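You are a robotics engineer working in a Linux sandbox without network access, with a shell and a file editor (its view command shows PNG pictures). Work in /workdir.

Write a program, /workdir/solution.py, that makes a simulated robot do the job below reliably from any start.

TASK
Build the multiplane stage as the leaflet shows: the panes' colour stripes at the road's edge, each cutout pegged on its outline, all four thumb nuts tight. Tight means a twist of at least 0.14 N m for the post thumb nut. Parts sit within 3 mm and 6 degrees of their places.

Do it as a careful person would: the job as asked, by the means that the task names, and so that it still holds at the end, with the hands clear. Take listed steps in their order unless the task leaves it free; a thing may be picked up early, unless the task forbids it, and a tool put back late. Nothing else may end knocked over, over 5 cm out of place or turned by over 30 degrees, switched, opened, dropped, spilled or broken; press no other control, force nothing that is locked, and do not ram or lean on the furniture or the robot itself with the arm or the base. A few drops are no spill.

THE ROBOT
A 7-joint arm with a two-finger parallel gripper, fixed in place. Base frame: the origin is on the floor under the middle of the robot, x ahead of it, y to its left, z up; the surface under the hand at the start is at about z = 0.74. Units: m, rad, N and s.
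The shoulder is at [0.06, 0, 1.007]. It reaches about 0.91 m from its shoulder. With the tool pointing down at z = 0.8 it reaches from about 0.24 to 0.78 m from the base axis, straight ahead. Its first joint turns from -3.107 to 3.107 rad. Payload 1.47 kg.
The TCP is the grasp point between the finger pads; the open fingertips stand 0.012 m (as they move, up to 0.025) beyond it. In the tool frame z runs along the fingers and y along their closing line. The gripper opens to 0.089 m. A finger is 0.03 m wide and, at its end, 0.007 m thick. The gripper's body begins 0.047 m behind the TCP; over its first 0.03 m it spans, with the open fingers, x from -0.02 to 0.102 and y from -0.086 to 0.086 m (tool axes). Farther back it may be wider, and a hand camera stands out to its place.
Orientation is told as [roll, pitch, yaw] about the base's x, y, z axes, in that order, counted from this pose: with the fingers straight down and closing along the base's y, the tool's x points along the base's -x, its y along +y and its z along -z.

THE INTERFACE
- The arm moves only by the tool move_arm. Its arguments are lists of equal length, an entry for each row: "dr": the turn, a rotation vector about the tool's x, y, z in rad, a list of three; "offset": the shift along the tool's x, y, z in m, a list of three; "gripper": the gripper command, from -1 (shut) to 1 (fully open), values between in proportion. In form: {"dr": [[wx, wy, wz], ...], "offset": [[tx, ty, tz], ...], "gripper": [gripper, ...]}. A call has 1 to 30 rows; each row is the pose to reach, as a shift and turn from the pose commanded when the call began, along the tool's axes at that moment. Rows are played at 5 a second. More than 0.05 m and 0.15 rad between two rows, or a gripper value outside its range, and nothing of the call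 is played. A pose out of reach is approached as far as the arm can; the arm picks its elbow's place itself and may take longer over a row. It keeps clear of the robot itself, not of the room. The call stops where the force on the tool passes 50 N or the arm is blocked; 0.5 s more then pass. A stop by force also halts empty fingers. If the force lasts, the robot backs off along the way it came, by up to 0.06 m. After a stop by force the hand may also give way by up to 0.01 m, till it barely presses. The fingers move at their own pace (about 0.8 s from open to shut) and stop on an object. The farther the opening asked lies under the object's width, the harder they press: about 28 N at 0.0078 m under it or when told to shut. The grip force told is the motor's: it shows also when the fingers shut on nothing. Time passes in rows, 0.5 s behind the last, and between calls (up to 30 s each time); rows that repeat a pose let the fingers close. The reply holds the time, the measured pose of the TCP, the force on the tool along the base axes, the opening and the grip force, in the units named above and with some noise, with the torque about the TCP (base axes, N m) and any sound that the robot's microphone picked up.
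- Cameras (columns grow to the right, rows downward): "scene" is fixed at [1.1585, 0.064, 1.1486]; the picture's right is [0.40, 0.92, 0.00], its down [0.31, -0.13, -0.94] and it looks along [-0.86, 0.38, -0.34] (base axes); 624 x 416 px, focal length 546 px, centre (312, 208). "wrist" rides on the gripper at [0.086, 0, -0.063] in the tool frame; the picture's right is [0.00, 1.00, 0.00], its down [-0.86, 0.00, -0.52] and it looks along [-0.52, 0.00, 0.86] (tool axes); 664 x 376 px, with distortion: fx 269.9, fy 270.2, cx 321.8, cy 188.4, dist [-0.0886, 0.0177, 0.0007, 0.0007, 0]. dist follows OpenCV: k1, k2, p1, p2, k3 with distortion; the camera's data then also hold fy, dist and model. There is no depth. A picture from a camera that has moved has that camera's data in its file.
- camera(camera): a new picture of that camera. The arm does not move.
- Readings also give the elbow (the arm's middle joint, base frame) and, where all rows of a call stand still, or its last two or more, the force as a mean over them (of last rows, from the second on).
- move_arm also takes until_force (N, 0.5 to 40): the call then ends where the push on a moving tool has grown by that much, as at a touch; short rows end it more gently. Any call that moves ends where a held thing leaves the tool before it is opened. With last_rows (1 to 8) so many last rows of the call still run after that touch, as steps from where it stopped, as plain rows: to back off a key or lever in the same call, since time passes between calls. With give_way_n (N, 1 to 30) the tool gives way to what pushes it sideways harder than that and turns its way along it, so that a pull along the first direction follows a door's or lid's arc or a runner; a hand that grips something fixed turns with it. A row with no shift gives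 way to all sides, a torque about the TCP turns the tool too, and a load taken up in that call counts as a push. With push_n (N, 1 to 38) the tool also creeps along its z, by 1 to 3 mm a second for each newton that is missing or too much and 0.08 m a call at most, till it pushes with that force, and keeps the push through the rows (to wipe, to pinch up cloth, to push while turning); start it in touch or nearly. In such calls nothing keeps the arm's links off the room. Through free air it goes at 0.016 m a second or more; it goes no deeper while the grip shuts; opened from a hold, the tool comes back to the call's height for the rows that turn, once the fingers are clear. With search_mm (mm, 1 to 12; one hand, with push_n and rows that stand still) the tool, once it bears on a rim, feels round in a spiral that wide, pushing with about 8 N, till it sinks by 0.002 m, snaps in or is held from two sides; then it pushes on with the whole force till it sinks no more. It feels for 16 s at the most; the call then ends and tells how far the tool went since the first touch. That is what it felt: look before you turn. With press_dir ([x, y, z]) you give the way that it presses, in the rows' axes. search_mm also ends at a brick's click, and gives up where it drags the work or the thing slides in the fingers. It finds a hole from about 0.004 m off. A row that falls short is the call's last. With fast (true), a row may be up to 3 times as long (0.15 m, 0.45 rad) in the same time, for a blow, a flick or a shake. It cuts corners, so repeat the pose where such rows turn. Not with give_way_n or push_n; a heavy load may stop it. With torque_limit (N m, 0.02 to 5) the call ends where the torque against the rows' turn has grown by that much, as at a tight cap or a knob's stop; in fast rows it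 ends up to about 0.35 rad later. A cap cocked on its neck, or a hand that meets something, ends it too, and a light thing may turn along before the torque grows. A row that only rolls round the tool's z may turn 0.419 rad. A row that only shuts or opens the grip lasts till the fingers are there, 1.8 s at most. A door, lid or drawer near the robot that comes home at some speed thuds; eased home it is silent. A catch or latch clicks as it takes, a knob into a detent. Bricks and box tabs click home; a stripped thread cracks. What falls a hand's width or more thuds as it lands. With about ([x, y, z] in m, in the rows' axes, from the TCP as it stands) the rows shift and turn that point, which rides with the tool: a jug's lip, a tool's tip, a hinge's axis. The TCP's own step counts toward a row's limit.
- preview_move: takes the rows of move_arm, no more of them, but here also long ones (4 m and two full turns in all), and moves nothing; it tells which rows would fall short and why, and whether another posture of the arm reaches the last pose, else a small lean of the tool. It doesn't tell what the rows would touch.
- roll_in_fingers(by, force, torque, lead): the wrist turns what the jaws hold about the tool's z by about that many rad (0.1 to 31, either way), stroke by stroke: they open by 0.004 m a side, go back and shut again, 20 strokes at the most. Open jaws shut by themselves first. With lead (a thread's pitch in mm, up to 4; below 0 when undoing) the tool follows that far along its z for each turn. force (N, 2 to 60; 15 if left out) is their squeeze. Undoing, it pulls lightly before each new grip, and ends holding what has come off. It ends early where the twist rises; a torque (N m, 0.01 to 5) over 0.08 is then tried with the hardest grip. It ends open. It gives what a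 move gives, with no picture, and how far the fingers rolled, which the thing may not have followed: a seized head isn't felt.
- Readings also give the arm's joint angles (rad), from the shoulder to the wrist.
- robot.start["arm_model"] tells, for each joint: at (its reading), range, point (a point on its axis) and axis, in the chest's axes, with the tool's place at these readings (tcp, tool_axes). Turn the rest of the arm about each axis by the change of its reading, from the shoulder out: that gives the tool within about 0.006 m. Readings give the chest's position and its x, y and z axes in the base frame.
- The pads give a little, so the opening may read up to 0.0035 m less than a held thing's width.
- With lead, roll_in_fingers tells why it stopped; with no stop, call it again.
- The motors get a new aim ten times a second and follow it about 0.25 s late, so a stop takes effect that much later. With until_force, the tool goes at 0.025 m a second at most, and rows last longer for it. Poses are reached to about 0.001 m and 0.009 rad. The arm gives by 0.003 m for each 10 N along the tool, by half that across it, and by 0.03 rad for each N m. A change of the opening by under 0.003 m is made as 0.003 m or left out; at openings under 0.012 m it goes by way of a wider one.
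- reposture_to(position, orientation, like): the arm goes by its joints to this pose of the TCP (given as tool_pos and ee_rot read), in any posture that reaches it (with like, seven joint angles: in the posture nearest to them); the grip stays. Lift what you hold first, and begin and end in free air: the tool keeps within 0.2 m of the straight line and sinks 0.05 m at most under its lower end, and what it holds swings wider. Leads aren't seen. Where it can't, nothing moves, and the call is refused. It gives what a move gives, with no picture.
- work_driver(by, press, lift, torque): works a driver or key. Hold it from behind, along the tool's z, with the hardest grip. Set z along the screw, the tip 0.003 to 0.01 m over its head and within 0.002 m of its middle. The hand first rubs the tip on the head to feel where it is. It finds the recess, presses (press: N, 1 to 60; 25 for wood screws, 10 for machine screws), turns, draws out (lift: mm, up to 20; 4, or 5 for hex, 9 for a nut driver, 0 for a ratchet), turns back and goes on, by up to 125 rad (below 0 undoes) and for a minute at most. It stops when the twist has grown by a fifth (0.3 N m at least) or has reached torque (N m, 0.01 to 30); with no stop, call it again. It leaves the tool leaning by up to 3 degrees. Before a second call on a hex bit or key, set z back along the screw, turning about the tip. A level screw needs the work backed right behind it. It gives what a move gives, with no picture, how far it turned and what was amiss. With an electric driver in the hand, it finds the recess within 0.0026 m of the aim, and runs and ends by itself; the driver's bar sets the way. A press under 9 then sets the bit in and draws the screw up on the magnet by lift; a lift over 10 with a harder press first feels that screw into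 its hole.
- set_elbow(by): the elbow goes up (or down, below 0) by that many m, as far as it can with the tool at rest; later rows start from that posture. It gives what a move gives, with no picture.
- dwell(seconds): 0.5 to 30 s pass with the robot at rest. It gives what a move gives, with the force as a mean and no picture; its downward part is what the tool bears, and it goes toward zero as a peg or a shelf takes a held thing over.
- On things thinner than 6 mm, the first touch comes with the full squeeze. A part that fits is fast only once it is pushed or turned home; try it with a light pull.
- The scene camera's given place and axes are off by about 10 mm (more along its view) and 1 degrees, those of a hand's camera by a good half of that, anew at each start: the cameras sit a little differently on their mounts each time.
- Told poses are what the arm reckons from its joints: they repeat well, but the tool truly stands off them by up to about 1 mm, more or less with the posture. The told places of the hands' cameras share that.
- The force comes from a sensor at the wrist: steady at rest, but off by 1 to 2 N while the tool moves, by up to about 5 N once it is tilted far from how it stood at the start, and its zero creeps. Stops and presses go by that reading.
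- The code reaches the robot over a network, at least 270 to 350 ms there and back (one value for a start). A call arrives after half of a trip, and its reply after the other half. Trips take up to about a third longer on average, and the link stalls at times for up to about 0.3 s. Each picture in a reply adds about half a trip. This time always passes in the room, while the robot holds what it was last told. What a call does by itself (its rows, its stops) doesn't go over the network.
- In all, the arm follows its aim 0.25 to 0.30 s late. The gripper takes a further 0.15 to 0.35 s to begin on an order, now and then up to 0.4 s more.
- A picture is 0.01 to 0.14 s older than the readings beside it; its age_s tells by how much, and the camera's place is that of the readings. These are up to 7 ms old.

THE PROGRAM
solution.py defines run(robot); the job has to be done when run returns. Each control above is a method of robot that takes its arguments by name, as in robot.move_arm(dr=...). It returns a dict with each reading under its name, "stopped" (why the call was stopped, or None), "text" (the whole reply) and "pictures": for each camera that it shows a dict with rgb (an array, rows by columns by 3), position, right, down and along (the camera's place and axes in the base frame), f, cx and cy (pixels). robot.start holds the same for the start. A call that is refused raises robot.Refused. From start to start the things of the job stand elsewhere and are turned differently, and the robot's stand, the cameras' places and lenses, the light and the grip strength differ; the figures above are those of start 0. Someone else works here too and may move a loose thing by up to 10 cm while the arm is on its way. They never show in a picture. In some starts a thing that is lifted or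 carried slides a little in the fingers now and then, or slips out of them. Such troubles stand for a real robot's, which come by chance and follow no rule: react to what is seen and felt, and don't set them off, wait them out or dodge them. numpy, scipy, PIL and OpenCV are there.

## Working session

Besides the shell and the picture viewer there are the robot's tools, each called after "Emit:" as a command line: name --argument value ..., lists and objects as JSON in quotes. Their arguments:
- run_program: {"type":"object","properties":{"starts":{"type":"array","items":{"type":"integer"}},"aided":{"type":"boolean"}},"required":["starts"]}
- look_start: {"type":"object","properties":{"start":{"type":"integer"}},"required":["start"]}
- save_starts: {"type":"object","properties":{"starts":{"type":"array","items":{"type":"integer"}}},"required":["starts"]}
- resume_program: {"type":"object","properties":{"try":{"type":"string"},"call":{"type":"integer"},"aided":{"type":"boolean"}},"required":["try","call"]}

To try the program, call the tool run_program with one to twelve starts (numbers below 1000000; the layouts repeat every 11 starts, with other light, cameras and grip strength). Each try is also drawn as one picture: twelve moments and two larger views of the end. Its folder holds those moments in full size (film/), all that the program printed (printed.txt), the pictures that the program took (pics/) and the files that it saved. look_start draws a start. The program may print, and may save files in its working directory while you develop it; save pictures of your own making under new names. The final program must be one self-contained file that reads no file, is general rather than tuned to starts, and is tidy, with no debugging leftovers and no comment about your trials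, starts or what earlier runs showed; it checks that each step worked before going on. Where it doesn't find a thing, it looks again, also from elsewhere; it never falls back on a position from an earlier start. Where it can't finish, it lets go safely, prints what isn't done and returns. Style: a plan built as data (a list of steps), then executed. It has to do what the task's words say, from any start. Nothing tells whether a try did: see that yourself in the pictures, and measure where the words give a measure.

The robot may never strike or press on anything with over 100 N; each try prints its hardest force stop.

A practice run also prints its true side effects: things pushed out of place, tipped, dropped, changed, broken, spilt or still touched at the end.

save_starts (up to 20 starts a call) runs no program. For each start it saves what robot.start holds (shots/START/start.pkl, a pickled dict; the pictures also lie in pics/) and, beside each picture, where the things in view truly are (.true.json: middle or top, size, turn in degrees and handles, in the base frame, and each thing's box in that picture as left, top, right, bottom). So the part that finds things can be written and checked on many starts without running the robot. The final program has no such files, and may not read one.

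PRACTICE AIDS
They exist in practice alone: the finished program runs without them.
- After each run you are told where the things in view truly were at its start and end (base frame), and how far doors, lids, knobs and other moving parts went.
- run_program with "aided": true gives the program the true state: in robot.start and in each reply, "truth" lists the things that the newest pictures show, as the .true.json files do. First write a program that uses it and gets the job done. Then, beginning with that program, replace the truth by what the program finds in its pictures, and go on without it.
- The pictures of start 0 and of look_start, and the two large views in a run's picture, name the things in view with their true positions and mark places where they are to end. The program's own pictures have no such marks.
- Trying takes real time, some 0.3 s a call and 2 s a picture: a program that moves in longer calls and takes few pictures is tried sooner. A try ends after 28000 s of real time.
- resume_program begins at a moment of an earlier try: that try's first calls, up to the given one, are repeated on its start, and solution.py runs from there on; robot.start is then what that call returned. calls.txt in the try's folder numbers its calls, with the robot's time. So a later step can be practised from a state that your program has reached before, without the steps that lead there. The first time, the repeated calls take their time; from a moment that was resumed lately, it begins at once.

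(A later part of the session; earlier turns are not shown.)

Emit:
run_program --starts '[77,78,79,80,81,82,83,84,85,86,87]' --aided true

```text
start 77: the program ran to its end; ended at 1871 s after 932 calls; force stops 0; side effects: none; picture: runs/021_start77/film.png
truly, at the start (base frame, m): tall riser middle [0.503, 0.392, 0.764], turned 9.0 degrees; tall riser middle [0.605, 0.37, 0.764], turned 0.0 degrees; pane with blue grips middle [0.555, 0.535, 0.765], turned 0.0 degrees; cloud cutout middle [0.357, 0.393, 0.758], turned 93.0 degrees; sun cutout middle [0.205, 0.323, 0.758], turned 0.0 degrees; medium riser middle [0.419, 0.34, 0.761], turned 175.0 degrees; medium riser middle [0.565, 0.37, 0.761], turned 0.0 degrees; pane with green grips middle [0.049, 0.344, 0.765], turned 170.0 degrees; house cutout middle [0.29, 0.323, 0.758], turned 0.0 degrees; tree cutout middle [0.205, 0.395, 0.758], turned 0.0 degrees; low riser middle [0.721, 0.486, 0.749], turned -28.0 degrees; low riser middle [0.645, 0.37, 0.758], turned 0.0 degrees; pane with purple grips middle [0.045, 0.535, 0.765], turned 0.0 degrees; skating cat cutout middle [0.375, 0.323, 0.758], turned 0.0 degrees; ramp cutout middle [0.289, 0.396, 0.758], turned 0.0 degrees; post thumb nut middle [0.184, 0.449, 0.755], turned -58.0 degrees
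truly, at the end (base frame, m): tall riser middle [0.374, 0.52, 0.774], turned 0.0 degrees; tall riser middle [0.226, 0.519, 0.774], turned 1.0 degrees; pane with blue grips middle [0.3, 0.519, 0.797], turned 0.0 degrees; cloud cutout middle [0.271, 0.55, 0.793], turned 0.0 degrees; sun cutout middle [0.336, 0.551, 0.793], turned 1.0 degrees; medium riser middle [0.226, 0.519, 0.804], turned -180.0 degrees; medium riser middle [0.374, 0.519, 0.804], turned 0.0 degrees; pane with green grips middle [0.301, 0.518, 0.824], turned 0.0 degrees; house cutout middle [0.262, 0.522, 0.82], turned 0.0 degrees; tree cutout middle [0.34, 0.519, 0.82], turned 1.0 degrees; low riser middle [0.227, 0.518, 0.828], turned 0.0 degrees; low riser middle [0.374, 0.519, 0.828], turned 0.0 degrees; pane with purple grips middle [0.3, 0.519, 0.845], turned 0.0 degrees; skating cat cutout middle [0.285, 0.501, 0.841], turned 0.0 degrees; ramp cutout middle [0.331, 0.484, 0.841], turned 0.0 degrees; post thumb nut middle [0.226, 0.471, 0.846], turned -36.0 degrees
The stage is built and its four nuts are tight.
t 1871 cpu 157 troubles ["the thumb nut isn't where it was", 'the medium riser slipped out of the fingers', 'the thumb nut slipped out of the fingers']

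start 78: the program ran to its end; ended at 2813 s after 1371 calls; force stops 0; side effects: none; picture: runs/021_start78/film.png
truly, at the start (base frame, m): tall riser middle [0.704, 0.038, 0.764], turned -46.0 degrees; tall riser middle [0.78, -0.111, 0.755], turned 173.0 degrees; pane with blue grips middle [0.806, 0.163, 0.765], turned -45.0 degrees; cloud cutout middle [0.581, 0.192, 0.758], turned -45.0 degrees; sun cutout middle [0.388, 0.247, 0.756], turned -34.0 degrees; medium riser middle [0.612, 0.124, 0.761], turned -45.0 degrees; medium riser middle [0.901, 0.011, 0.752], turned -40.0 degrees; pane with green grips middle [0.292, 0.449, 0.765], turned -35.0 degrees; house cutout middle [0.465, 0.214, 0.758], turned 140.0 degrees; tree cutout middle [0.44, 0.307, 0.757], turned 158.0 degrees; low riser middle [0.633, 0.043, 0.758], turned -29.0 degrees; low riser middle [0.753, -0.018, 0.758], turned -45.0 degrees; pane with purple grips middle [0.445, 0.523, 0.765], turned -45.0 degrees; skating cat cutout middle [0.529, 0.14, 0.758], turned -45.0 degrees; ramp cutout middle [0.52, 0.252, 0.758], turned -45.0 degrees; post thumb nut middle [0.439, 0.395, 0.755], turned 22.0 degrees
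truly, at the end (base frame, m): tall riser middle [0.667, 0.28, 0.774], turned -45.0 degrees; tall riser middle [0.563, 0.385, 0.774], turned -45.0 degrees; pane with blue grips middle [0.615, 0.332, 0.797], turned -45.0 degrees; medium riser middle [0.668, 0.28, 0.804], turned -45.0 degrees; medium riser middle [0.563, 0.385, 0.804], turned -45.0 degrees; pane with green grips middle [0.615, 0.332, 0.824], turned -45.0 degrees; low riser middle [0.562, 0.384, 0.827], turned -45.0 degrees; low riser middle [0.668, 0.28, 0.828], turned -45.0 degrees; pane with purple grips middle [0.615, 0.332, 0.845], turned -45.0 degrees; skating cat cutout middle [0.592, 0.33, 0.841], turned -46.0 degrees; ramp cutout middle [0.613, 0.285, 0.841], turned -45.0 degrees; post thumb nut middle [0.701, 0.314, 0.846], turned 109.0 degrees; post thumb nut middle [0.529, 0.351, 0.846], turned -30.0 degrees; post thumb nut middle [0.596, 0.419, 0.846], turned 70.0 degrees; post thumb nut middle [0.677, 0.159, 0.759], turned -151.0 degrees; yellow t-shirt middle [1.133, 0.096, 0.774], its own corners (two of the hem, then the upper outer ends) [[1.182, 0.144, 0.742], [1.141, 0.105, 0.741], [1.046, 0.142, 0.741], [1.232, 0.08, 0.745]], the middle of its top edge [1.064, 0.035, 0.741], 21% lying open
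Stopped, because the thumb nut can't be gripped where it lies. Not done: thumb nut.
t 2813 cpu 505 troubles ["the tall riser isn't where it was", 'the medium riser slipped out of the fingers', 'the thumb nut slipped out of the fingers', "the thumb nut can't be gripped where it lies", "the thumb nut can't be gripped where it lies", "the thumb nut can't be gripped where it lies", "the thumb nut can't be gripped where it lies", "the thumb nut can't be gripped where it lies", "the thumb nut can't be gripped where it lies", "the thumb nut can't be gripped where it lies", "the thumb nut can't be gripped where it lies", "the thumb nut can't be gripped where it lies", "the thumb nut can't be gripped where it lies"]

start 79: the program ran to its end; ended at 3067 s after 1428 calls; force stops 0; side effects: none; picture: runs/021_start79/film.png
truly, at the start (base frame, m): tall riser middle [0.635, 0.37, 0.764], turned 0.0 degrees; tall riser middle [0.755, 0.37, 0.764], turned 0.0 degrees; pane with blue grips middle [0.744, 0.545, 0.765], turned 174.0 degrees; cloud cutout middle [0.525, 0.397, 0.758], turned 0.0 degrees; sun cutout middle [0.306, 0.27, 0.751], turned 101.0 degrees; medium riser middle [0.595, 0.37, 0.761], turned 0.0 degrees; medium riser middle [0.715, 0.37, 0.761], turned 0.0 degrees; pane with green grips middle [0.195, 0.365, 0.765], turned 0.0 degrees; house cutout middle [0.442, 0.282, 0.754], turned -29.0 degrees; tree cutout middle [0.355, 0.395, 0.758], turned 0.0 degrees; low riser middle [0.675, 0.37, 0.758], turned 0.0 degrees; low riser middle [0.862, 0.346, 0.754], turned -98.0 degrees; pane with purple grips middle [0.121, 0.582, 0.763], turned 76.0 degrees; skating cat cutout middle [0.525, 0.323, 0.758], turned 0.0 degrees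; ramp cutout middle [0.439, 0.396, 0.758], turned 0.0 degrees; post thumb nut middle [0.296, 0.481, 0.755], turned -111.0 degrees
truly, at the end (base frame, m): tall riser middle [0.52, 0.519, 0.774], turned 0.0 degrees; tall riser middle [0.372, 0.518, 0.774], turned 0.0 degrees; pane with blue grips middle [0.447, 0.518, 0.797], turned 0.0 degrees; cloud cutout middle [0.417, 0.549, 0.793], turned -1.0 degrees; sun cutout middle [0.483, 0.55, 0.793], turned 180.0 degrees; medium riser middle [0.52, 0.519, 0.804], turned 0.0 degrees; medium riser middle [0.373, 0.518, 0.804], turned 0.0 degrees; pane with green grips middle [0.447, 0.518, 0.824], turned 0.0 degrees; house cutout middle [0.41, 0.522, 0.82], turned 0.0 degrees; tree cutout middle [0.487, 0.518, 0.82], turned 0.0 degrees; low riser middle [0.52, 0.518, 0.828], turned 0.0 degrees; low riser middle [0.372, 0.517, 0.828], turned 1.0 degrees; pane with purple grips middle [0.446, 0.517, 0.845], turned 0.0 degrees; skating cat cutout middle [0.43, 0.499, 0.841], turned 0.0 degrees; ramp cutout middle [0.477, 0.482, 0.841], turned 0.0 degrees; post thumb nut middle [0.52, 0.566, 0.846], turned 53.0 degrees
The stage is built and its four nuts are tight.
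t 3067 cpu 528 troubles ['the tall riser slipped out of the fingers', "the tall riser isn't where it was", 'the purple pane slipped out of the fingers', 'the thumb nut has left its post', 'the thumb nut slipped out of the fingers', "the thumb nut can't be taken to its seat"]

start 80: the program ran to its end; ended at 2938 s after 1366 calls; force stops 0; side effects: none; picture: runs/021_start80/film.png
truly, at the start (base frame, m): tall riser middle [0.535, 0.42, 0.764], turned 0.0 degrees; tall riser middle [0.655, 0.42, 0.764], turned 0.0 degrees; pane with blue grips middle [0.605, 0.585, 0.765], turned 0.0 degrees; cloud cutout middle [0.437, 0.47, 0.756], turned 139.0 degrees; sun cutout middle [0.239, 0.325, 0.748], turned 6.0 degrees; medium riser middle [0.495, 0.42, 0.761], turned 0.0 degrees; medium riser middle [0.615, 0.42, 0.761], turned 0.0 degrees; pane with green grips middle [0.095, 0.415, 0.765], turned 0.0 degrees; house cutout middle [0.308, 0.366, 0.756], turned 19.0 degrees; tree cutout middle [0.255, 0.445, 0.758], turned 0.0 degrees; low riser middle [0.575, 0.42, 0.758], turned 0.0 degrees; low riser middle [0.755, 0.439, 0.755], turned -88.0 degrees; pane with purple grips middle [0.095, 0.585, 0.765], turned 0.0 degrees; skating cat cutout middle [0.426, 0.373, 0.758], turned 0.0 degrees; ramp cutout middle [0.339, 0.446, 0.758], turned 0.0 degrees; post thumb nut middle [0.233, 0.532, 0.755], turned 0.0 degrees
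truly, at the end (base frame, m): tall riser middle [0.423, 0.569, 0.774], turned 1.0 degrees; tall riser middle [0.275, 0.567, 0.774], turned 1.0 degrees; pane with blue grips middle [0.35, 0.567, 0.797], turned 1.0 degrees; cloud cutout middle [0.32, 0.598, 0.793], turned 1.0 degrees; sun cutout middle [0.385, 0.6, 0.793], turned -179.0 degrees; medium riser middle [0.423, 0.569, 0.804], turned 1.0 degrees; medium riser middle [0.275, 0.566, 0.804], turned 1.0 degrees; pane with green grips middle [0.35, 0.568, 0.824], turned 1.0 degrees; house cutout middle [0.311, 0.571, 0.82], turned 1.0 degrees; tree cutout middle [0.39, 0.569, 0.82], turned 1.0 degrees; low riser middle [0.423, 0.568, 0.828], turned 1.0 degrees; low riser middle [0.276, 0.566, 0.827], turned 1.0 degrees; pane with purple grips middle [0.35, 0.567, 0.844], turned 1.0 degrees; skating cat cutout middle [0.335, 0.549, 0.84], turned 1.0 degrees; ramp cutout middle [0.382, 0.533, 0.841], turned 1.0 degrees; post thumb nut middle [0.276, 0.518, 0.846], turned -102.0 degrees
Stopped, because the thumb nut isn't where it was. Not done: thumb nut.
t 2938 cpu 655 troubles ['the thumb nut has left its post', 'the thumb nut lies otherwise than it seemed', "the thumb nut can't be gripped where it lies", 'the thumb nut lies otherwise than it seemed', "the thumb nut can't be gripped where it lies", "the thumb nut isn't where it was", "the thumb nut isn't where it was", 'the thumb nut was not gripped as meant', "the thumb nut isn't where it was", "the thumb nut isn't where it was", 'the thumb nut lies otherwise than it seemed', "the thumb nut can't be gripped where it lies", "the thumb nut isn't where it was", "the thumb nut isn't where it was", 'the thumb nut lies otherwise than it seemed', "the thumb nut can't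 be gripped where it lies", 'the thumb nut has something in the way of the fingers', "the thumb nut isn't where it was"]

start 81: the program ran to its end; ended at 3273 s after 1581 calls; force stops 0; side effects: none; picture: runs/021_start81/film.png
truly, at the start (base frame, m): tall riser middle [0.488, -0.451, 0.755], turned 119.0 degrees; tall riser middle [0.52, -0.305, 0.764], turned -90.0 degrees; pane with blue grips middle [0.685, -0.255, 0.765], turned -90.0 degrees; cloud cutout middle [0.569, -0.05, 0.755], turned -28.0 degrees; sun cutout middle [0.465, 0.066, 0.756], turned -21.0 degrees; medium riser middle [0.459, -0.141, 0.761], turned 72.0 degrees; medium riser middle [0.52, -0.265, 0.761], turned -90.0 degrees; pane with green grips middle [0.515, 0.255, 0.765], turned -90.0 degrees; house cutout middle [0.473, 0.01, 0.758], turned -90.0 degrees; tree cutout middle [0.545, 0.095, 0.758], turned -90.0 degrees; low riser middle [0.52, -0.225, 0.758], turned -90.0 degrees; low riser middle [0.461, -0.35, 0.758], turned 86.0 degrees; pane with purple grips middle [0.685, 0.255, 0.765], turned -90.0 degrees; skating cat cutout middle [0.473, -0.075, 0.758], turned -90.0 degrees; ramp cutout middle [0.546, 0.011, 0.758], turned -90.0 degrees; post thumb nut middle [0.632, 0.117, 0.755], turned -90.0 degrees
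truly, at the end (base frame, m): tall riser middle [0.659, -0.046, 0.774], turned -61.0 degrees; tall riser middle [0.588, 0.085, 0.774], turned -61.0 degrees; pane with blue grips middle [0.624, 0.019, 0.797], turned -61.0 degrees; cloud cutout middle [0.636, 0.061, 0.793], turned -61.0 degrees; sun cutout middle [0.67, 0.004, 0.793], turned -61.0 degrees; medium riser middle [0.659, -0.046, 0.804], turned 119.0 degrees; medium riser middle [0.587, 0.084, 0.804], turned -61.0 degrees; pane with green grips middle [0.623, 0.02, 0.824], turned -61.0 degrees; house cutout middle [0.608, 0.054, 0.82], turned -61.0 degrees; tree cutout middle [0.642, -0.015, 0.82], turned -61.0 degrees; low riser middle [0.659, -0.045, 0.828], turned -61.0 degrees; low riser middle [0.587, 0.084, 0.827], turned 119.0 degrees; pane with purple grips middle [0.624, 0.019, 0.844], turned -61.0 degrees; skating cat cutout middle [0.6, 0.023, 0.84], turned -63.0 degrees; ramp cutout middle [0.531, -0.025, 0.761], turned -42.0 degrees; post thumb nut middle [0.63, 0.107, 0.846], turned -57.0 degrees
Stopped, because the thumb nut has left its post. Not done: thumb nut.
t 3273 cpu 498 troubles ['the tall riser slipped out of the fingers', 'the sun slipped out of the fingers', 'the thumb nut slipped out of the fingers', 'the thumb nut slipped out of the fingers', 'the thumb nut has left its post', 'the thumb nut has left its post', 'the thumb nut has left its post', 'the thumb nut has left its post', 'the thumb nut has left its post', "the thumb nut can't be gripped where it lies", "the thumb nut isn't where it was", 'the thumb nut has left its post']

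start 82: the program ran to its end; ended at 2625 s after 1247 calls; force stops 0; side effects: none; picture: runs/021_start82/film.png
truly, at the start (base frame, m): tall riser middle [0.535, 0.37, 0.764], turned 0.0 degrees; tall riser middle [0.655, 0.37, 0.764], turned 0.0 degrees; pane with blue grips middle [0.605, 0.535, 0.765], turned 0.0 degrees; cloud cutout middle [0.434, 0.418, 0.757], turned -102.0 degrees; sun cutout middle [0.252, 0.295, 0.756], turned 170.0 degrees; medium riser middle [0.495, 0.37, 0.761], turned 0.0 degrees; medium riser middle [0.62, 0.394, 0.761], turned 3.0 degrees; pane with green grips middle [-0.002, 0.345, 0.762], turned -166.0 degrees; house cutout middle [0.34, 0.323, 0.758], turned 0.0 degrees; tree cutout middle [0.226, 0.362, 0.755], turned -167.0 degrees; low riser middle [0.575, 0.37, 0.758], turned 0.0 degrees; low riser middle [0.803, 0.395, 0.749], turned -151.0 degrees; pane with purple grips middle [0.095, 0.535, 0.765], turned 0.0 degrees; skating cat cutout middle [0.426, 0.323, 0.758], turned 0.0 degrees; ramp cutout middle [0.339, 0.396, 0.758], turned 0.0 degrees; post thumb nut middle [0.239, 0.493, 0.755], turned 160.0 degrees
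truly, at the end (base frame, m): tall riser middle [0.424, 0.518, 0.774], turned 0.0 degrees; tall riser middle [0.276, 0.519, 0.774], turned 0.0 degrees; pane with blue grips middle [0.35, 0.518, 0.797], turned -1.0 degrees; cloud cutout middle [0.32, 0.55, 0.793], turned -1.0 degrees; sun cutout middle [0.387, 0.55, 0.793], turned -179.0 degrees; medium riser middle [0.276, 0.519, 0.803], turned -1.0 degrees; medium riser middle [0.424, 0.518, 0.804], turned -1.0 degrees; pane with green grips middle [0.35, 0.518, 0.824], turned -1.0 degrees; house cutout middle [0.313, 0.523, 0.82], turned 0.0 degrees; tree cutout middle [0.39, 0.518, 0.82], turned -1.0 degrees; low riser middle [0.425, 0.518, 0.828], turned -1.0 degrees; low riser middle [0.276, 0.519, 0.827], turned -1.0 degrees; pane with purple grips middle [0.35, 0.518, 0.844], turned -1.0 degrees; skating cat cutout middle [0.334, 0.501, 0.84], turned -1.0 degrees; ramp cutout middle [0.38, 0.482, 0.841], turned -1.0 degrees; post thumb nut middle [0.276, 0.568, 0.846], turned 30.0 degrees
The stage is built and its four nuts are tight.
t 2625 cpu 337 troubles ['the medium riser has something in the way of the fingers', 'the arm fell short', 'the arm fell short', 'the low riser would not go into its seat', 'the purple pane slipped out of the fingers', 'the thumb nut has left its post', 'the thumb nut has left its post']

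start 83: the program ran to its end; ended at 1972 s after 961 calls; force stops 1, the hardest at 50 N; side effects: none; picture: runs/021_start83/film.png
truly, at the start (base frame, m): tall riser middle [0.51, 0.507, 0.764], turned -172.0 degrees; tall riser middle [0.655, 0.37, 0.764], turned 0.0 degrees; pane with blue grips middle [0.703, 0.538, 0.762], turned 179.0 degrees; cloud cutout middle [0.425, 0.396, 0.758], turned 0.0 degrees; sun cutout middle [0.19, 0.29, 0.756], turned -30.0 degrees; medium riser middle [0.495, 0.37, 0.761], turned 0.0 degrees; medium riser middle [0.615, 0.37, 0.761], turned 0.0 degrees; pane with green grips middle [0.021, 0.394, 0.765], turned 175.0 degrees; house cutout middle [0.322, 0.271, 0.75], turned 99.0 degrees; tree cutout middle [0.21, 0.371, 0.755], turned -91.0 degrees; low riser middle [0.575, 0.37, 0.758], turned 0.0 degrees; low riser middle [0.733, 0.372, 0.756], turned -138.0 degrees; pane with purple grips middle [0.095, 0.535, 0.765], turned 0.0 degrees; skating cat cutout middle [0.426, 0.323, 0.758], turned 0.0 degrees; ramp cutout middle [0.317, 0.381, 0.757], turned -43.0 degrees; post thumb nut middle [0.221, 0.424, 0.755], turned -14.0 degrees
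truly, at the end (base frame, m): tall riser middle [0.425, 0.52, 0.774], turned 180.0 degrees; tall riser middle [0.277, 0.521, 0.774], turned -1.0 degrees; pane with blue grips middle [0.351, 0.521, 0.797], turned -1.0 degrees; cloud cutout middle [0.321, 0.552, 0.793], turned -1.0 degrees; sun cutout middle [0.388, 0.554, 0.793], turned -1.0 degrees; medium riser middle [0.425, 0.519, 0.804], turned -1.0 degrees; medium riser middle [0.277, 0.521, 0.804], turned 0.0 degrees; pane with green grips middle [0.35, 0.52, 0.824], turned -1.0 degrees; house cutout middle [0.312, 0.524, 0.82], turned -1.0 degrees; tree cutout middle [0.39, 0.519, 0.82], turned 0.0 degrees; low riser middle [0.425, 0.519, 0.828], turned 0.0 degrees; low riser middle [0.277, 0.52, 0.827], turned 0.0 degrees; pane with purple grips middle [0.351, 0.52, 0.845], turned -1.0 degrees; skating cat cutout middle [0.335, 0.503, 0.84], turned -1.0 degrees; ramp cutout middle [0.382, 0.484, 0.841], turned -1.0 degrees; post thumb nut middle [0.424, 0.472, 0.846], turned -43.0 degrees
The stage is built and its four nuts are tight.
t 1972 cpu 230 troubles ['the thumb nut has left its post', 'the thumb nut has left its post']

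start 84: the program ran to its end; ended at 4300 s after 1972 calls; force stops 1, the hardest at 50 N; side effects: none; picture: runs/021_start84/film.png
truly, at the start (base frame, m): tall riser middle [0.485, 0.42, 0.764], turned 0.0 degrees; tall riser middle [0.751, 0.41, 0.755], turned 19.0 degrees; pane with blue grips middle [0.555, 0.585, 0.765], turned 0.0 degrees; cloud cutout middle [0.375, 0.446, 0.758], turned 0.0 degrees; sun cutout middle [0.18, 0.326, 0.751], turned 21.0 degrees; medium riser middle [0.445, 0.42, 0.761], turned 0.0 degrees; medium riser middle [0.565, 0.42, 0.761], turned 0.0 degrees; pane with green grips middle [0.025, 0.415, 0.765], turned -174.0 degrees; house cutout middle [0.276, 0.314, 0.747], turned -136.0 degrees; tree cutout middle [0.182, 0.422, 0.755], turned 120.0 degrees; low riser middle [0.525, 0.42, 0.758], turned 0.0 degrees; low riser middle [0.645, 0.42, 0.758], turned 0.0 degrees; pane with purple grips middle [0.045, 0.585, 0.765], turned 0.0 degrees; skating cat cutout middle [0.376, 0.373, 0.758], turned 0.0 degrees; ramp cutout middle [0.289, 0.446, 0.758], turned 0.0 degrees; post thumb nut middle [0.183, 0.532, 0.755], turned 0.0 degrees
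truly, at the end (base frame, m): tall riser middle [0.374, 0.568, 0.774], turned 0.0 degrees; tall riser middle [0.227, 0.569, 0.774], turned 180.0 degrees; pane with blue grips middle [0.3, 0.568, 0.797], turned 0.0 degrees; cloud cutout middle [0.27, 0.599, 0.793], turned 0.0 degrees; sun cutout middle [0.336, 0.6, 0.793], turned 0.0 degrees; medium riser middle [0.375, 0.568, 0.804], turned 0.0 degrees; medium riser middle [0.226, 0.569, 0.804], turned 0.0 degrees; pane with green grips middle [0.3, 0.568, 0.824], turned 0.0 degrees; house cutout middle [0.262, 0.572, 0.82], turned 0.0 degrees; tree cutout middle [0.34, 0.568, 0.82], turned 0.0 degrees; low riser middle [0.375, 0.568, 0.828], turned 0.0 degrees; low riser middle [0.227, 0.568, 0.827], turned 0.0 degrees; pane with purple grips middle [0.301, 0.568, 0.844], turned 0.0 degrees; skating cat cutout middle [0.285, 0.55, 0.84], turned 0.0 degrees; ramp cutout middle [0.331, 0.532, 0.84], turned 0.0 degrees; post thumb nut middle [0.374, 0.616, 0.846], turned 83.0 degrees
Stopped, because the thumb nut has left its post. Not done: thumb nut.
t 4299 cpu 947 troubles ["the tall riser isn't where it was", 'the sun would not go into its seat', 'the medium riser slipped out of the fingers', 'no medium riser was found', "the medium riser isn't where it was", 'no medium riser was found', 'the low riser was not gripped as meant', 'the green pane slipped out of the fingers', 'the thumb nut slipped out of the fingers', 'the thumb nut has left its post', 'the thumb nut has left its post', 'the thumb nut has left its post', 'the thumb nut has left its post', 'the thumb nut has left its post', 'the thumb nut has left its post', 'the thumb nut has left its post', 'the thumb nut has left its post', 'the thumb nut has left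 its post', 'the thumb nut has left its post']

start 85: the program ran to its end; ended at 1765 s after 902 calls; force stops 0; side effects: none; picture: runs/021_start85/film.png
truly, at the start (base frame, m): tall riser middle [0.32, -0.485, 0.764], turned -90.0 degrees; tall riser middle [0.332, -0.755, 0.755], turned 77.0 degrees; pane with blue grips middle [0.485, -0.555, 0.765], turned -90.0 degrees; cloud cutout middle [0.347, -0.375, 0.758], turned -90.0 degrees; sun cutout middle [0.269, -0.23, 0.757], turned -105.0 degrees; medium riser middle [0.32, -0.445, 0.761], turned -90.0 degrees; medium riser middle [0.286, -0.581, 0.761], turned -70.0 degrees; pane with green grips middle [0.315, -0.045, 0.765], turned -90.0 degrees; house cutout middle [0.273, -0.29, 0.758], turned -90.0 degrees; tree cutout middle [0.368, -0.22, 0.757], turned -101.0 degrees; low riser middle [0.32, -0.525, 0.758], turned -90.0 degrees; low riser middle [0.32, -0.645, 0.758], turned -90.0 degrees; pane with purple grips middle [0.485, 0.036, 0.764], turned 92.0 degrees; skating cat cutout middle [0.273, -0.375, 0.758], turned -90.0 degrees; ramp cutout middle [0.346, -0.289, 0.758], turned -90.0 degrees; post thumb nut middle [0.432, -0.183, 0.755], turned -90.0 degrees
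truly, at the end (base frame, m): tall riser middle [0.47, -0.374, 0.774], turned -90.0 degrees; tall riser middle [0.471, -0.226, 0.774], turned 90.0 degrees; pane with blue grips middle [0.47, -0.3, 0.797], turned -90.0 degrees; cloud cutout middle [0.501, -0.27, 0.793], turned -90.0 degrees; sun cutout middle [0.503, -0.336, 0.793], turned 90.0 degrees; medium riser middle [0.471, -0.374, 0.804], turned -90.0 degrees; medium riser middle [0.471, -0.226, 0.804], turned -90.0 degrees; pane with green grips middle [0.47, -0.3, 0.824], turned -90.0 degrees; house cutout middle [0.475, -0.262, 0.82], turned -90.0 degrees; tree cutout middle [0.47, -0.34, 0.82], turned -91.0 degrees; low riser middle [0.471, -0.374, 0.828], turned -90.0 degrees; low riser middle [0.47, -0.226, 0.828], turned -90.0 degrees; pane with purple grips middle [0.47, -0.3, 0.844], turned -90.0 degrees; skating cat cutout middle [0.453, -0.285, 0.84], turned -90.0 degrees; ramp cutout middle [0.434, -0.331, 0.841], turned -90.0 degrees; post thumb nut middle [0.423, -0.374, 0.846], turned 38.0 degrees
The stage is built and its four nuts are tight.
t 1765 cpu 139 troubles ['the thumb nut has left its post', 'the thumb nut has left its post']

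start 86: the program ran to its end; ended at 2767 s after 1340 calls; force stops 9, the hardest at 62 N; side effects: none; picture: runs/021_start86/film.png
truly, at the start (base frame, m): tall riser middle [0.535, 0.42, 0.764], turned 0.0 degrees; tall riser middle [0.735, 0.467, 0.762], turned 70.0 degrees; pane with blue grips middle [0.605, 0.585, 0.765], turned 0.0 degrees; cloud cutout middle [0.408, 0.466, 0.755], turned -1.0 degrees; sun cutout middle [0.248, 0.323, 0.747], turned -13.0 degrees; medium riser middle [0.479, 0.414, 0.761], turned -176.0 degrees; medium riser middle [0.615, 0.42, 0.761], turned 0.0 degrees; pane with green grips middle [0.095, 0.415, 0.765], turned 0.0 degrees; house cutout middle [0.338, 0.326, 0.752], turned -53.0 degrees; tree cutout middle [0.255, 0.445, 0.758], turned 0.0 degrees; low riser middle [0.575, 0.42, 0.758], turned 0.0 degrees; low riser middle [0.802, 0.361, 0.749], turned 119.0 degrees; pane with purple grips middle [0.095, 0.585, 0.765], turned 0.0 degrees; skating cat cutout middle [0.426, 0.373, 0.758], turned 0.0 degrees; ramp cutout middle [0.339, 0.446, 0.758], turned 0.0 degrees; post thumb nut middle [0.238, 0.501, 0.755], turned -96.0 degrees
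truly, at the end (base frame, m): tall riser middle [0.47, 0.59, 0.774], turned 29.0 degrees; tall riser middle [0.341, 0.519, 0.774], turned -151.0 degrees; pane with blue grips middle [0.406, 0.554, 0.797], turned 29.0 degrees; cloud cutout middle [0.365, 0.568, 0.793], turned 29.0 degrees; medium riser middle [0.47, 0.59, 0.804], turned -151.0 degrees; medium riser middle [0.341, 0.519, 0.804], turned 29.0 degrees; pane with green grips middle [0.406, 0.554, 0.824], turned 29.0 degrees; house cutout middle [0.37, 0.539, 0.82], turned 29.0 degrees; tree cutout middle [0.44, 0.574, 0.82], turned 28.0 degrees; low riser middle [0.47, 0.591, 0.828], turned 29.0 degrees; low riser middle [0.341, 0.519, 0.827], turned -151.0 degrees; pane with purple grips middle [0.406, 0.554, 0.844], turned 29.0 degrees; skating cat cutout middle [0.402, 0.531, 0.84], turned 26.0 degrees; ramp cutout middle [0.45, 0.538, 0.841], turned 31.0 degrees; post thumb nut middle [0.447, 0.632, 0.846], turned 8.0 degrees; post thumb nut middle [0.193, 0.503, 0.755], turned -82.0 degrees
Stopped, because stopped in row 5: the force on the tool passed its limit at 57 N (the readings are from after the stop); the commanded pose is now the measured one. Not done: thumb nut.
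t 2767 cpu 353 troubles ['the thumb nut slipped out of the fingers', 'the thumb nut slipped out of the fingers', 'the thumb nut has left its post', "the stage isn't where it was", 'stopped in row 5: the force on the tool passed its limit at ', 'stopped in row 5: the force on the tool passed its limit at ', 'stopped in row 5: the force on the tool passed its limit at ', 'stopped in row 5: the force on the tool passed its limit at ', 'stopped in row 5: the force on the tool passed its limit at ', 'stopped in row 5: the force on the tool passed its limit at ', 'stopped in row 5: the force on the tool passed its limit at ', 'stopped in row 5: the force on the tool passed its limit at ', 'stopped in row 5: the force on the tool passed its limit at ']

start 87: the program ran to its end; ended at 4716 s after 2379 calls; force stops 0; side effects: none; picture: runs/021_start87/film.png
truly, at the start (base frame, m): tall riser middle [0.535, 0.37, 0.764], turned 0.0 degrees; tall riser middle [0.655, 0.37, 0.764], turned 0.0 degrees; pane with blue grips middle [0.605, 0.535, 0.765], turned 0.0 degrees; cloud cutout middle [0.425, 0.396, 0.758], turned 0.0 degrees; sun cutout middle [0.255, 0.277, 0.751], turned 62.0 degrees; medium riser middle [0.495, 0.37, 0.761], turned 0.0 degrees; medium riser middle [0.615, 0.37, 0.761], turned 0.0 degrees; pane with green grips middle [0.095, 0.365, 0.765], turned 0.0 degrees; house cutout middle [0.338, 0.294, 0.756], turned -116.0 degrees; tree cutout middle [0.255, 0.395, 0.758], turned 0.0 degrees; low riser middle [0.575, 0.37, 0.758], turned 0.0 degrees; low riser middle [0.741, 0.399, 0.755], turned -154.0 degrees; pane with purple grips middle [0.057, 0.548, 0.763], turned -84.0 degrees; skating cat cutout middle [0.426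, 0.323, 0.758], turned 0.0 degrees; ramp cutout middle [0.339, 0.396, 0.758], turned 0.0 degrees; post thumb nut middle [0.233, 0.482, 0.755], turned 0.0 degrees
truly, at the end (base frame, m): tall riser middle [0.284, 0.525, 0.774], turned 2.0 degrees; tall riser middle [0.431, 0.53, 0.774], turned 2.0 degrees; pane with blue grips middle [0.357, 0.527, 0.797], turned 2.0 degrees; medium riser middle [0.432, 0.531, 0.804], turned 2.0 degrees; medium riser middle [0.284, 0.526, 0.803], turned 2.0 degrees; pane with green grips middle [0.358, 0.527, 0.824], turned 2.0 degrees; house cutout middle [0.32, 0.529, 0.819], turned 2.0 degrees; tree cutout middle [0.398, 0.528, 0.82], turned 1.0 degrees; low riser middle [0.432, 0.529, 0.828], turned 2.0 degrees; low riser middle [0.285, 0.525, 0.827], turned -178.0 degrees; pane with purple grips middle [0.359, 0.527, 0.844], turned 2.0 degrees; skating cat cutout middle [0.344, 0.509, 0.84], turned 1.0 degrees; ramp cutout middle [0.39, 0.493, 0.841], turned 1.0 degrees; post thumb nut middle [0.43, 0.578, 0.846], turned 135.0 degrees; post thumb nut middle [0.285, 0.477, 0.846], turned 56.0 degrees; post thumb nut middle [0.282, 0.573, 0.846], turned -12.0 degrees
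Stopped, because the thumb nut can't be gripped where it lies. Not done: thumb nut.
t 4716 cpu 922 troubles ['the sun slipped out of the fingers', "the thumb nut isn't where it was", 'the thumb nut has left its post', 'the thumb nut has left its post', 'the thumb nut lies otherwise than it seemed', 'the thumb nut was not gripped as meant', "the thumb nut can't be gripped where it lies", "the thumb nut can't be gripped where it lies", "the thumb nut can't be gripped where it lies", "the thumb nut can't be gripped where it lies", "the thumb nut can't be gripped where it lies", "the thumb nut can't be gripped where it lies", "the thumb nut can't be gripped where it lies", "the thumb nut can't be gripped where it lies", "the thumb nut can't be gripped where it lies", 'no thumb nut was found', "the thumb nut can't be gripped where it lies"]
```

```bash
cd /workdir
cd runs; for s in 79 80 81 82 83 84 85 86 87; do echo "== $s"; awk '/INSERT thumb|FINISH/{ins=$3" "$5} /SCREW/{sc=$1" "$4" "$5; n=0; last=""; tt=""} / rolled /{n++; last=$4} /tightened/{tt=tt" T"$4} /seated\? thumb/{print "  ok ",ins,"t",sc,"strokes",n,"turned",last,tt} /left its post/{print "  LEFT",ins,"t",sc,"strokes",n,"turned",last,tt}' 021_start$s/log.txt; done
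```

```text
== 79
  LEFT INSERT nut(-74,-48) t 1355 6.98 -7 strokes 1 turned 2.3 
  ok  INSERT nut(-74,-48) t 1582 6.42 -7 strokes 9 turned 35.9  T0.8
  ok  INSERT nut(74,48) t 1870 6.5 -6.89 strokes 9 turned 33.0  T1.4
  ok  INSERT nut(-74,48) t 2021 6.11 -7 strokes 10 turned 37.0  T0.6
  ok  INSERT nut(74,-48) t 2937 6.4 -1.97 strokes 10 turned 36.1  T1.0
== 80
  ok  INSERT nut(-74,-48) t 940 5.61 -7 strokes 9 turned 35.9  T1.4
  ok  INSERT nut(74,48) t 1087 7.55 -7 strokes 9 turned 35.1  T2.4
  LEFT INSERT nut(-74,48) t 1251 6.73 -7 strokes 1 turned 2.5 
  ok  INSERT nut(-74,48) t 1986 5.36 -7 strokes 10 turned 37.5  T1.1
== 81
  ok  INSERT nut(-74,-48) t 1366 5.43 -7 strokes 9 turned 36.1  T1.5
  ok  INSERT nut(74,48) t 1515 5.65 -7 strokes 9 turned 35.1  T2.0
  ok  INSERT nut(-74,48) t 1661 5.31 -7 strokes 10 turned 37.4  T0.5
  LEFT INSERT nut(74,-48) t 2420 6.73 -2.08 strokes 7 turned 29.8 
  LEFT FINISH nut(74,-48) t 2570 1.27 -2.17 strokes 1 turned 30.4  T4.0
  LEFT FINISH nut(74,-48) t 2673 0.631 -2.18 strokes 1 turned 30.9 
  LEFT FINISH nut(74,-48) t 2797 0.481 -2.19 strokes 1 turned 31.4 
  LEFT FINISH nut(74,-48) t 2892 0.0729 -2.19 strokes 2 turned 37.4 
  LEFT FINISH nut(74,-48) t 3257 -0.702 -2.18 strokes 1 turned 37.7 
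== 82
  ok  INSERT nut(-74,-48) t 1704 6.13 -7 strokes 10 turned 36.2  T4.0 T0.3
  ok  INSERT nut(74,48) t 1888 6.52 -7 strokes 9 turned 35.3  T0.9
  ok  INSERT nut(-74,48) t 2046 6.28 -7 strokes 11 turned 37.9  T4.0 T0.0
  LEFT INSERT nut(74,-48) t 2231 6.82 -2 strokes 9 turned 35.4 
  LEFT FINISH nut(74,-48) t 2460 -0.375 -2.19 strokes 1 turned 36.0 
  ok  FINISH nut(74,-48) t 2594 -0.278 -2.18 strokes 1 turned 36.4  T0.9
== 83
  ok  INSERT nut(-74,-48) t 1092 5.41 -7 strokes 9 turned 36.1  T3.8
  ok  INSERT nut(74,48) t 1260 6.14 -7 strokes 9 turned 35.8  T1.0
  ok  INSERT nut(-74,48) t 1418 4.68 -7 strokes 10 turned 37.1  T0.9
  LEFT INSERT nut(74,-48) t 1574 5.01 -2.05 strokes 8 turned 31.1 
  LEFT FINISH nut(74,-48) t 1781 0.267 -2.18 strokes 1 turned 31.9  T4.0
  ok  FINISH nut(74,-48) t 1945 -0.535 -2.18 strokes 1 turned 32.3  T0.2
== 84
  ok  INSERT nut(-74,-48) t 2568 6.71 -7 strokes 9 turned 36.0  T3.8
  ok  INSERT nut(74,48) t 2725 6.82 -7 strokes 11 turned 35.3  T4.0 T4.0 T0.4
  ok  INSERT nut(-74,48) t 2927 7.39 -7 strokes 10 turned 37.9  T0.2
  LEFT INSERT nut(74,-48) t 3466 5.51 -2.03 strokes 7 turned 27.1 
  LEFT FINISH nut(74,-48) t 3612 1.34 -2.19 strokes 2 turned 32.6 
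  LEFT FINISH nut(74,-48) t 3705 0.622 -2.18 strokes 1 turned 33.1  T4.0
  LEFT FINISH nut(74,-48) t 3809 -0.276 -2.19 strokes 1 turned 33.5 
  LEFT FINISH nut(74,-48) t 3888 -0.247 -2.17 strokes 1 turned 33.6 
  LEFT FINISH nut(74,-48) t 3966 0.0767 -2.16 strokes 1 turned 33.7 
  LEFT FINISH nut(74,-48) t 4046 -0.0814 -2.17 strokes 1 turned 34.2 
  LEFT FINISH nut(74,-48) t 4124 0.111 -2.18 strokes 1 turned 34.6 
  LEFT FINISH nut(74,-48) t 4203 0.334 -2.18 strokes 1 turned 35.0 
  LEFT FINISH nut(74,-48) t 4283 0.043 -2.19 strokes 1 turned 35.4 
== 85
  ok  INSERT nut(-74,-48) t 1044 4.65 -7 strokes 9 turned 35.9  T0.3
  ok  INSERT nut(74,48) t 1185 7.57 -7 strokes 10 turned 35.6  T4.0 T0.0
  ok  INSERT nut(-74,48) t 1355 5.39 -7 strokes 9 turned 37.4  T0.2
  LEFT INSERT nut(74,-48) t 1503 5.64 -2.04 strokes 8 turned 32.6 
  LEFT FINISH nut(74,-48) t 1658 -0.048 -2.18 strokes 1 turned 33.1 
  ok  FINISH nut(74,-48) t 1734 -0.0885 -2.19 strokes 1 turned 33.7  T3.0
== 86
  ok  INSERT nut(-74,-48) t 1187 5.69 -7 strokes 9 turned 35.7  T2.5
  ok  INSERT nut(74,48) t 1709 5.62 -7 strokes 9 turned 34.8  T4.0 T0.6
  LEFT INSERT nut(-74,48) t 2122 5.35 -7 strokes 2 turned 6.6 
  ok  INSERT nut(-74,48) t 2420 5.3 -7 strokes 10 turned 38.2  T0.2
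== 87
  ok  INSERT nut(-74,-48) t 1189 5.98 -7 strokes 9 turned 35.7  T2.4
  LEFT INSERT nut(74,48) t 1580 6.02 -7 strokes 1 turned 2.4 
  LEFT INSERT nut(74,48) t 1872 4.18 -7 strokes 1 turned 2.5 
  ok  FINISH nut(74,48) t 1952 5.34 -7 strokes 8 turned 34.8  T3.3
  ok  INSERT nut(-74,48) t 2624 5.96 -7 strokes 10 turned 37.4  T0.8
```

```bash
cd /workdir; ls; ls dev src 2>/dev/null; wc dev/src/* src/* 2>/dev/null
```

```text
dev
pics
runs
shots
solution.py
src
start0
tmp
dev:
ba.py
build.py
cal0.py
cal1.py
cal2.py
cal3.py
cam.py
common.py
data.py
devlog.py
dropdata.py
e2.py
e3.py
ed.py
exlib.py
lg.sh
mock.py
pv.py
s_.py
sheet.py
shp.py
t_a.py
t_bark.py
t_base.py
t_cant.py
t_drop.py
t_hold.py
t_hold2.py
t_lev.py
t_mos.py
t_mount.py
t_ng.py
t_nut.py
t_pal.py
t_plan.py
t_re.py
t_show.py
t_sun.py
t_sur.py
t_top.py
t_tree.py
t_turn.py
t_ud.py
t_zoom.py
up.py
wa.py
x1.py
x2.py
x3.py
x4.py
x5.py
x6.py

src:
10_core.py
20_shapes.py
22_plan.py
25_search.py
27_judge.py
30_arm.py
40_world.py
50_grips.py
60_scout.py
70_build.py
   301   1732  13772 src/10_core.py
   269   2119  15859 src/20_shapes.py
    37    165   1344 src/22_plan.py
   107    827   6497 src/25_search.py
   122    907   6622 src/27_judge.py
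   264   1499  12064 src/30_arm.py
   153    887   7336 src/40_world.py
   258   2013  14552 src/50_grips.py
   272   1859  15573 src/60_scout.py
   400   2258  19382 src/70_build.py
  2183  14266 113001 total
```

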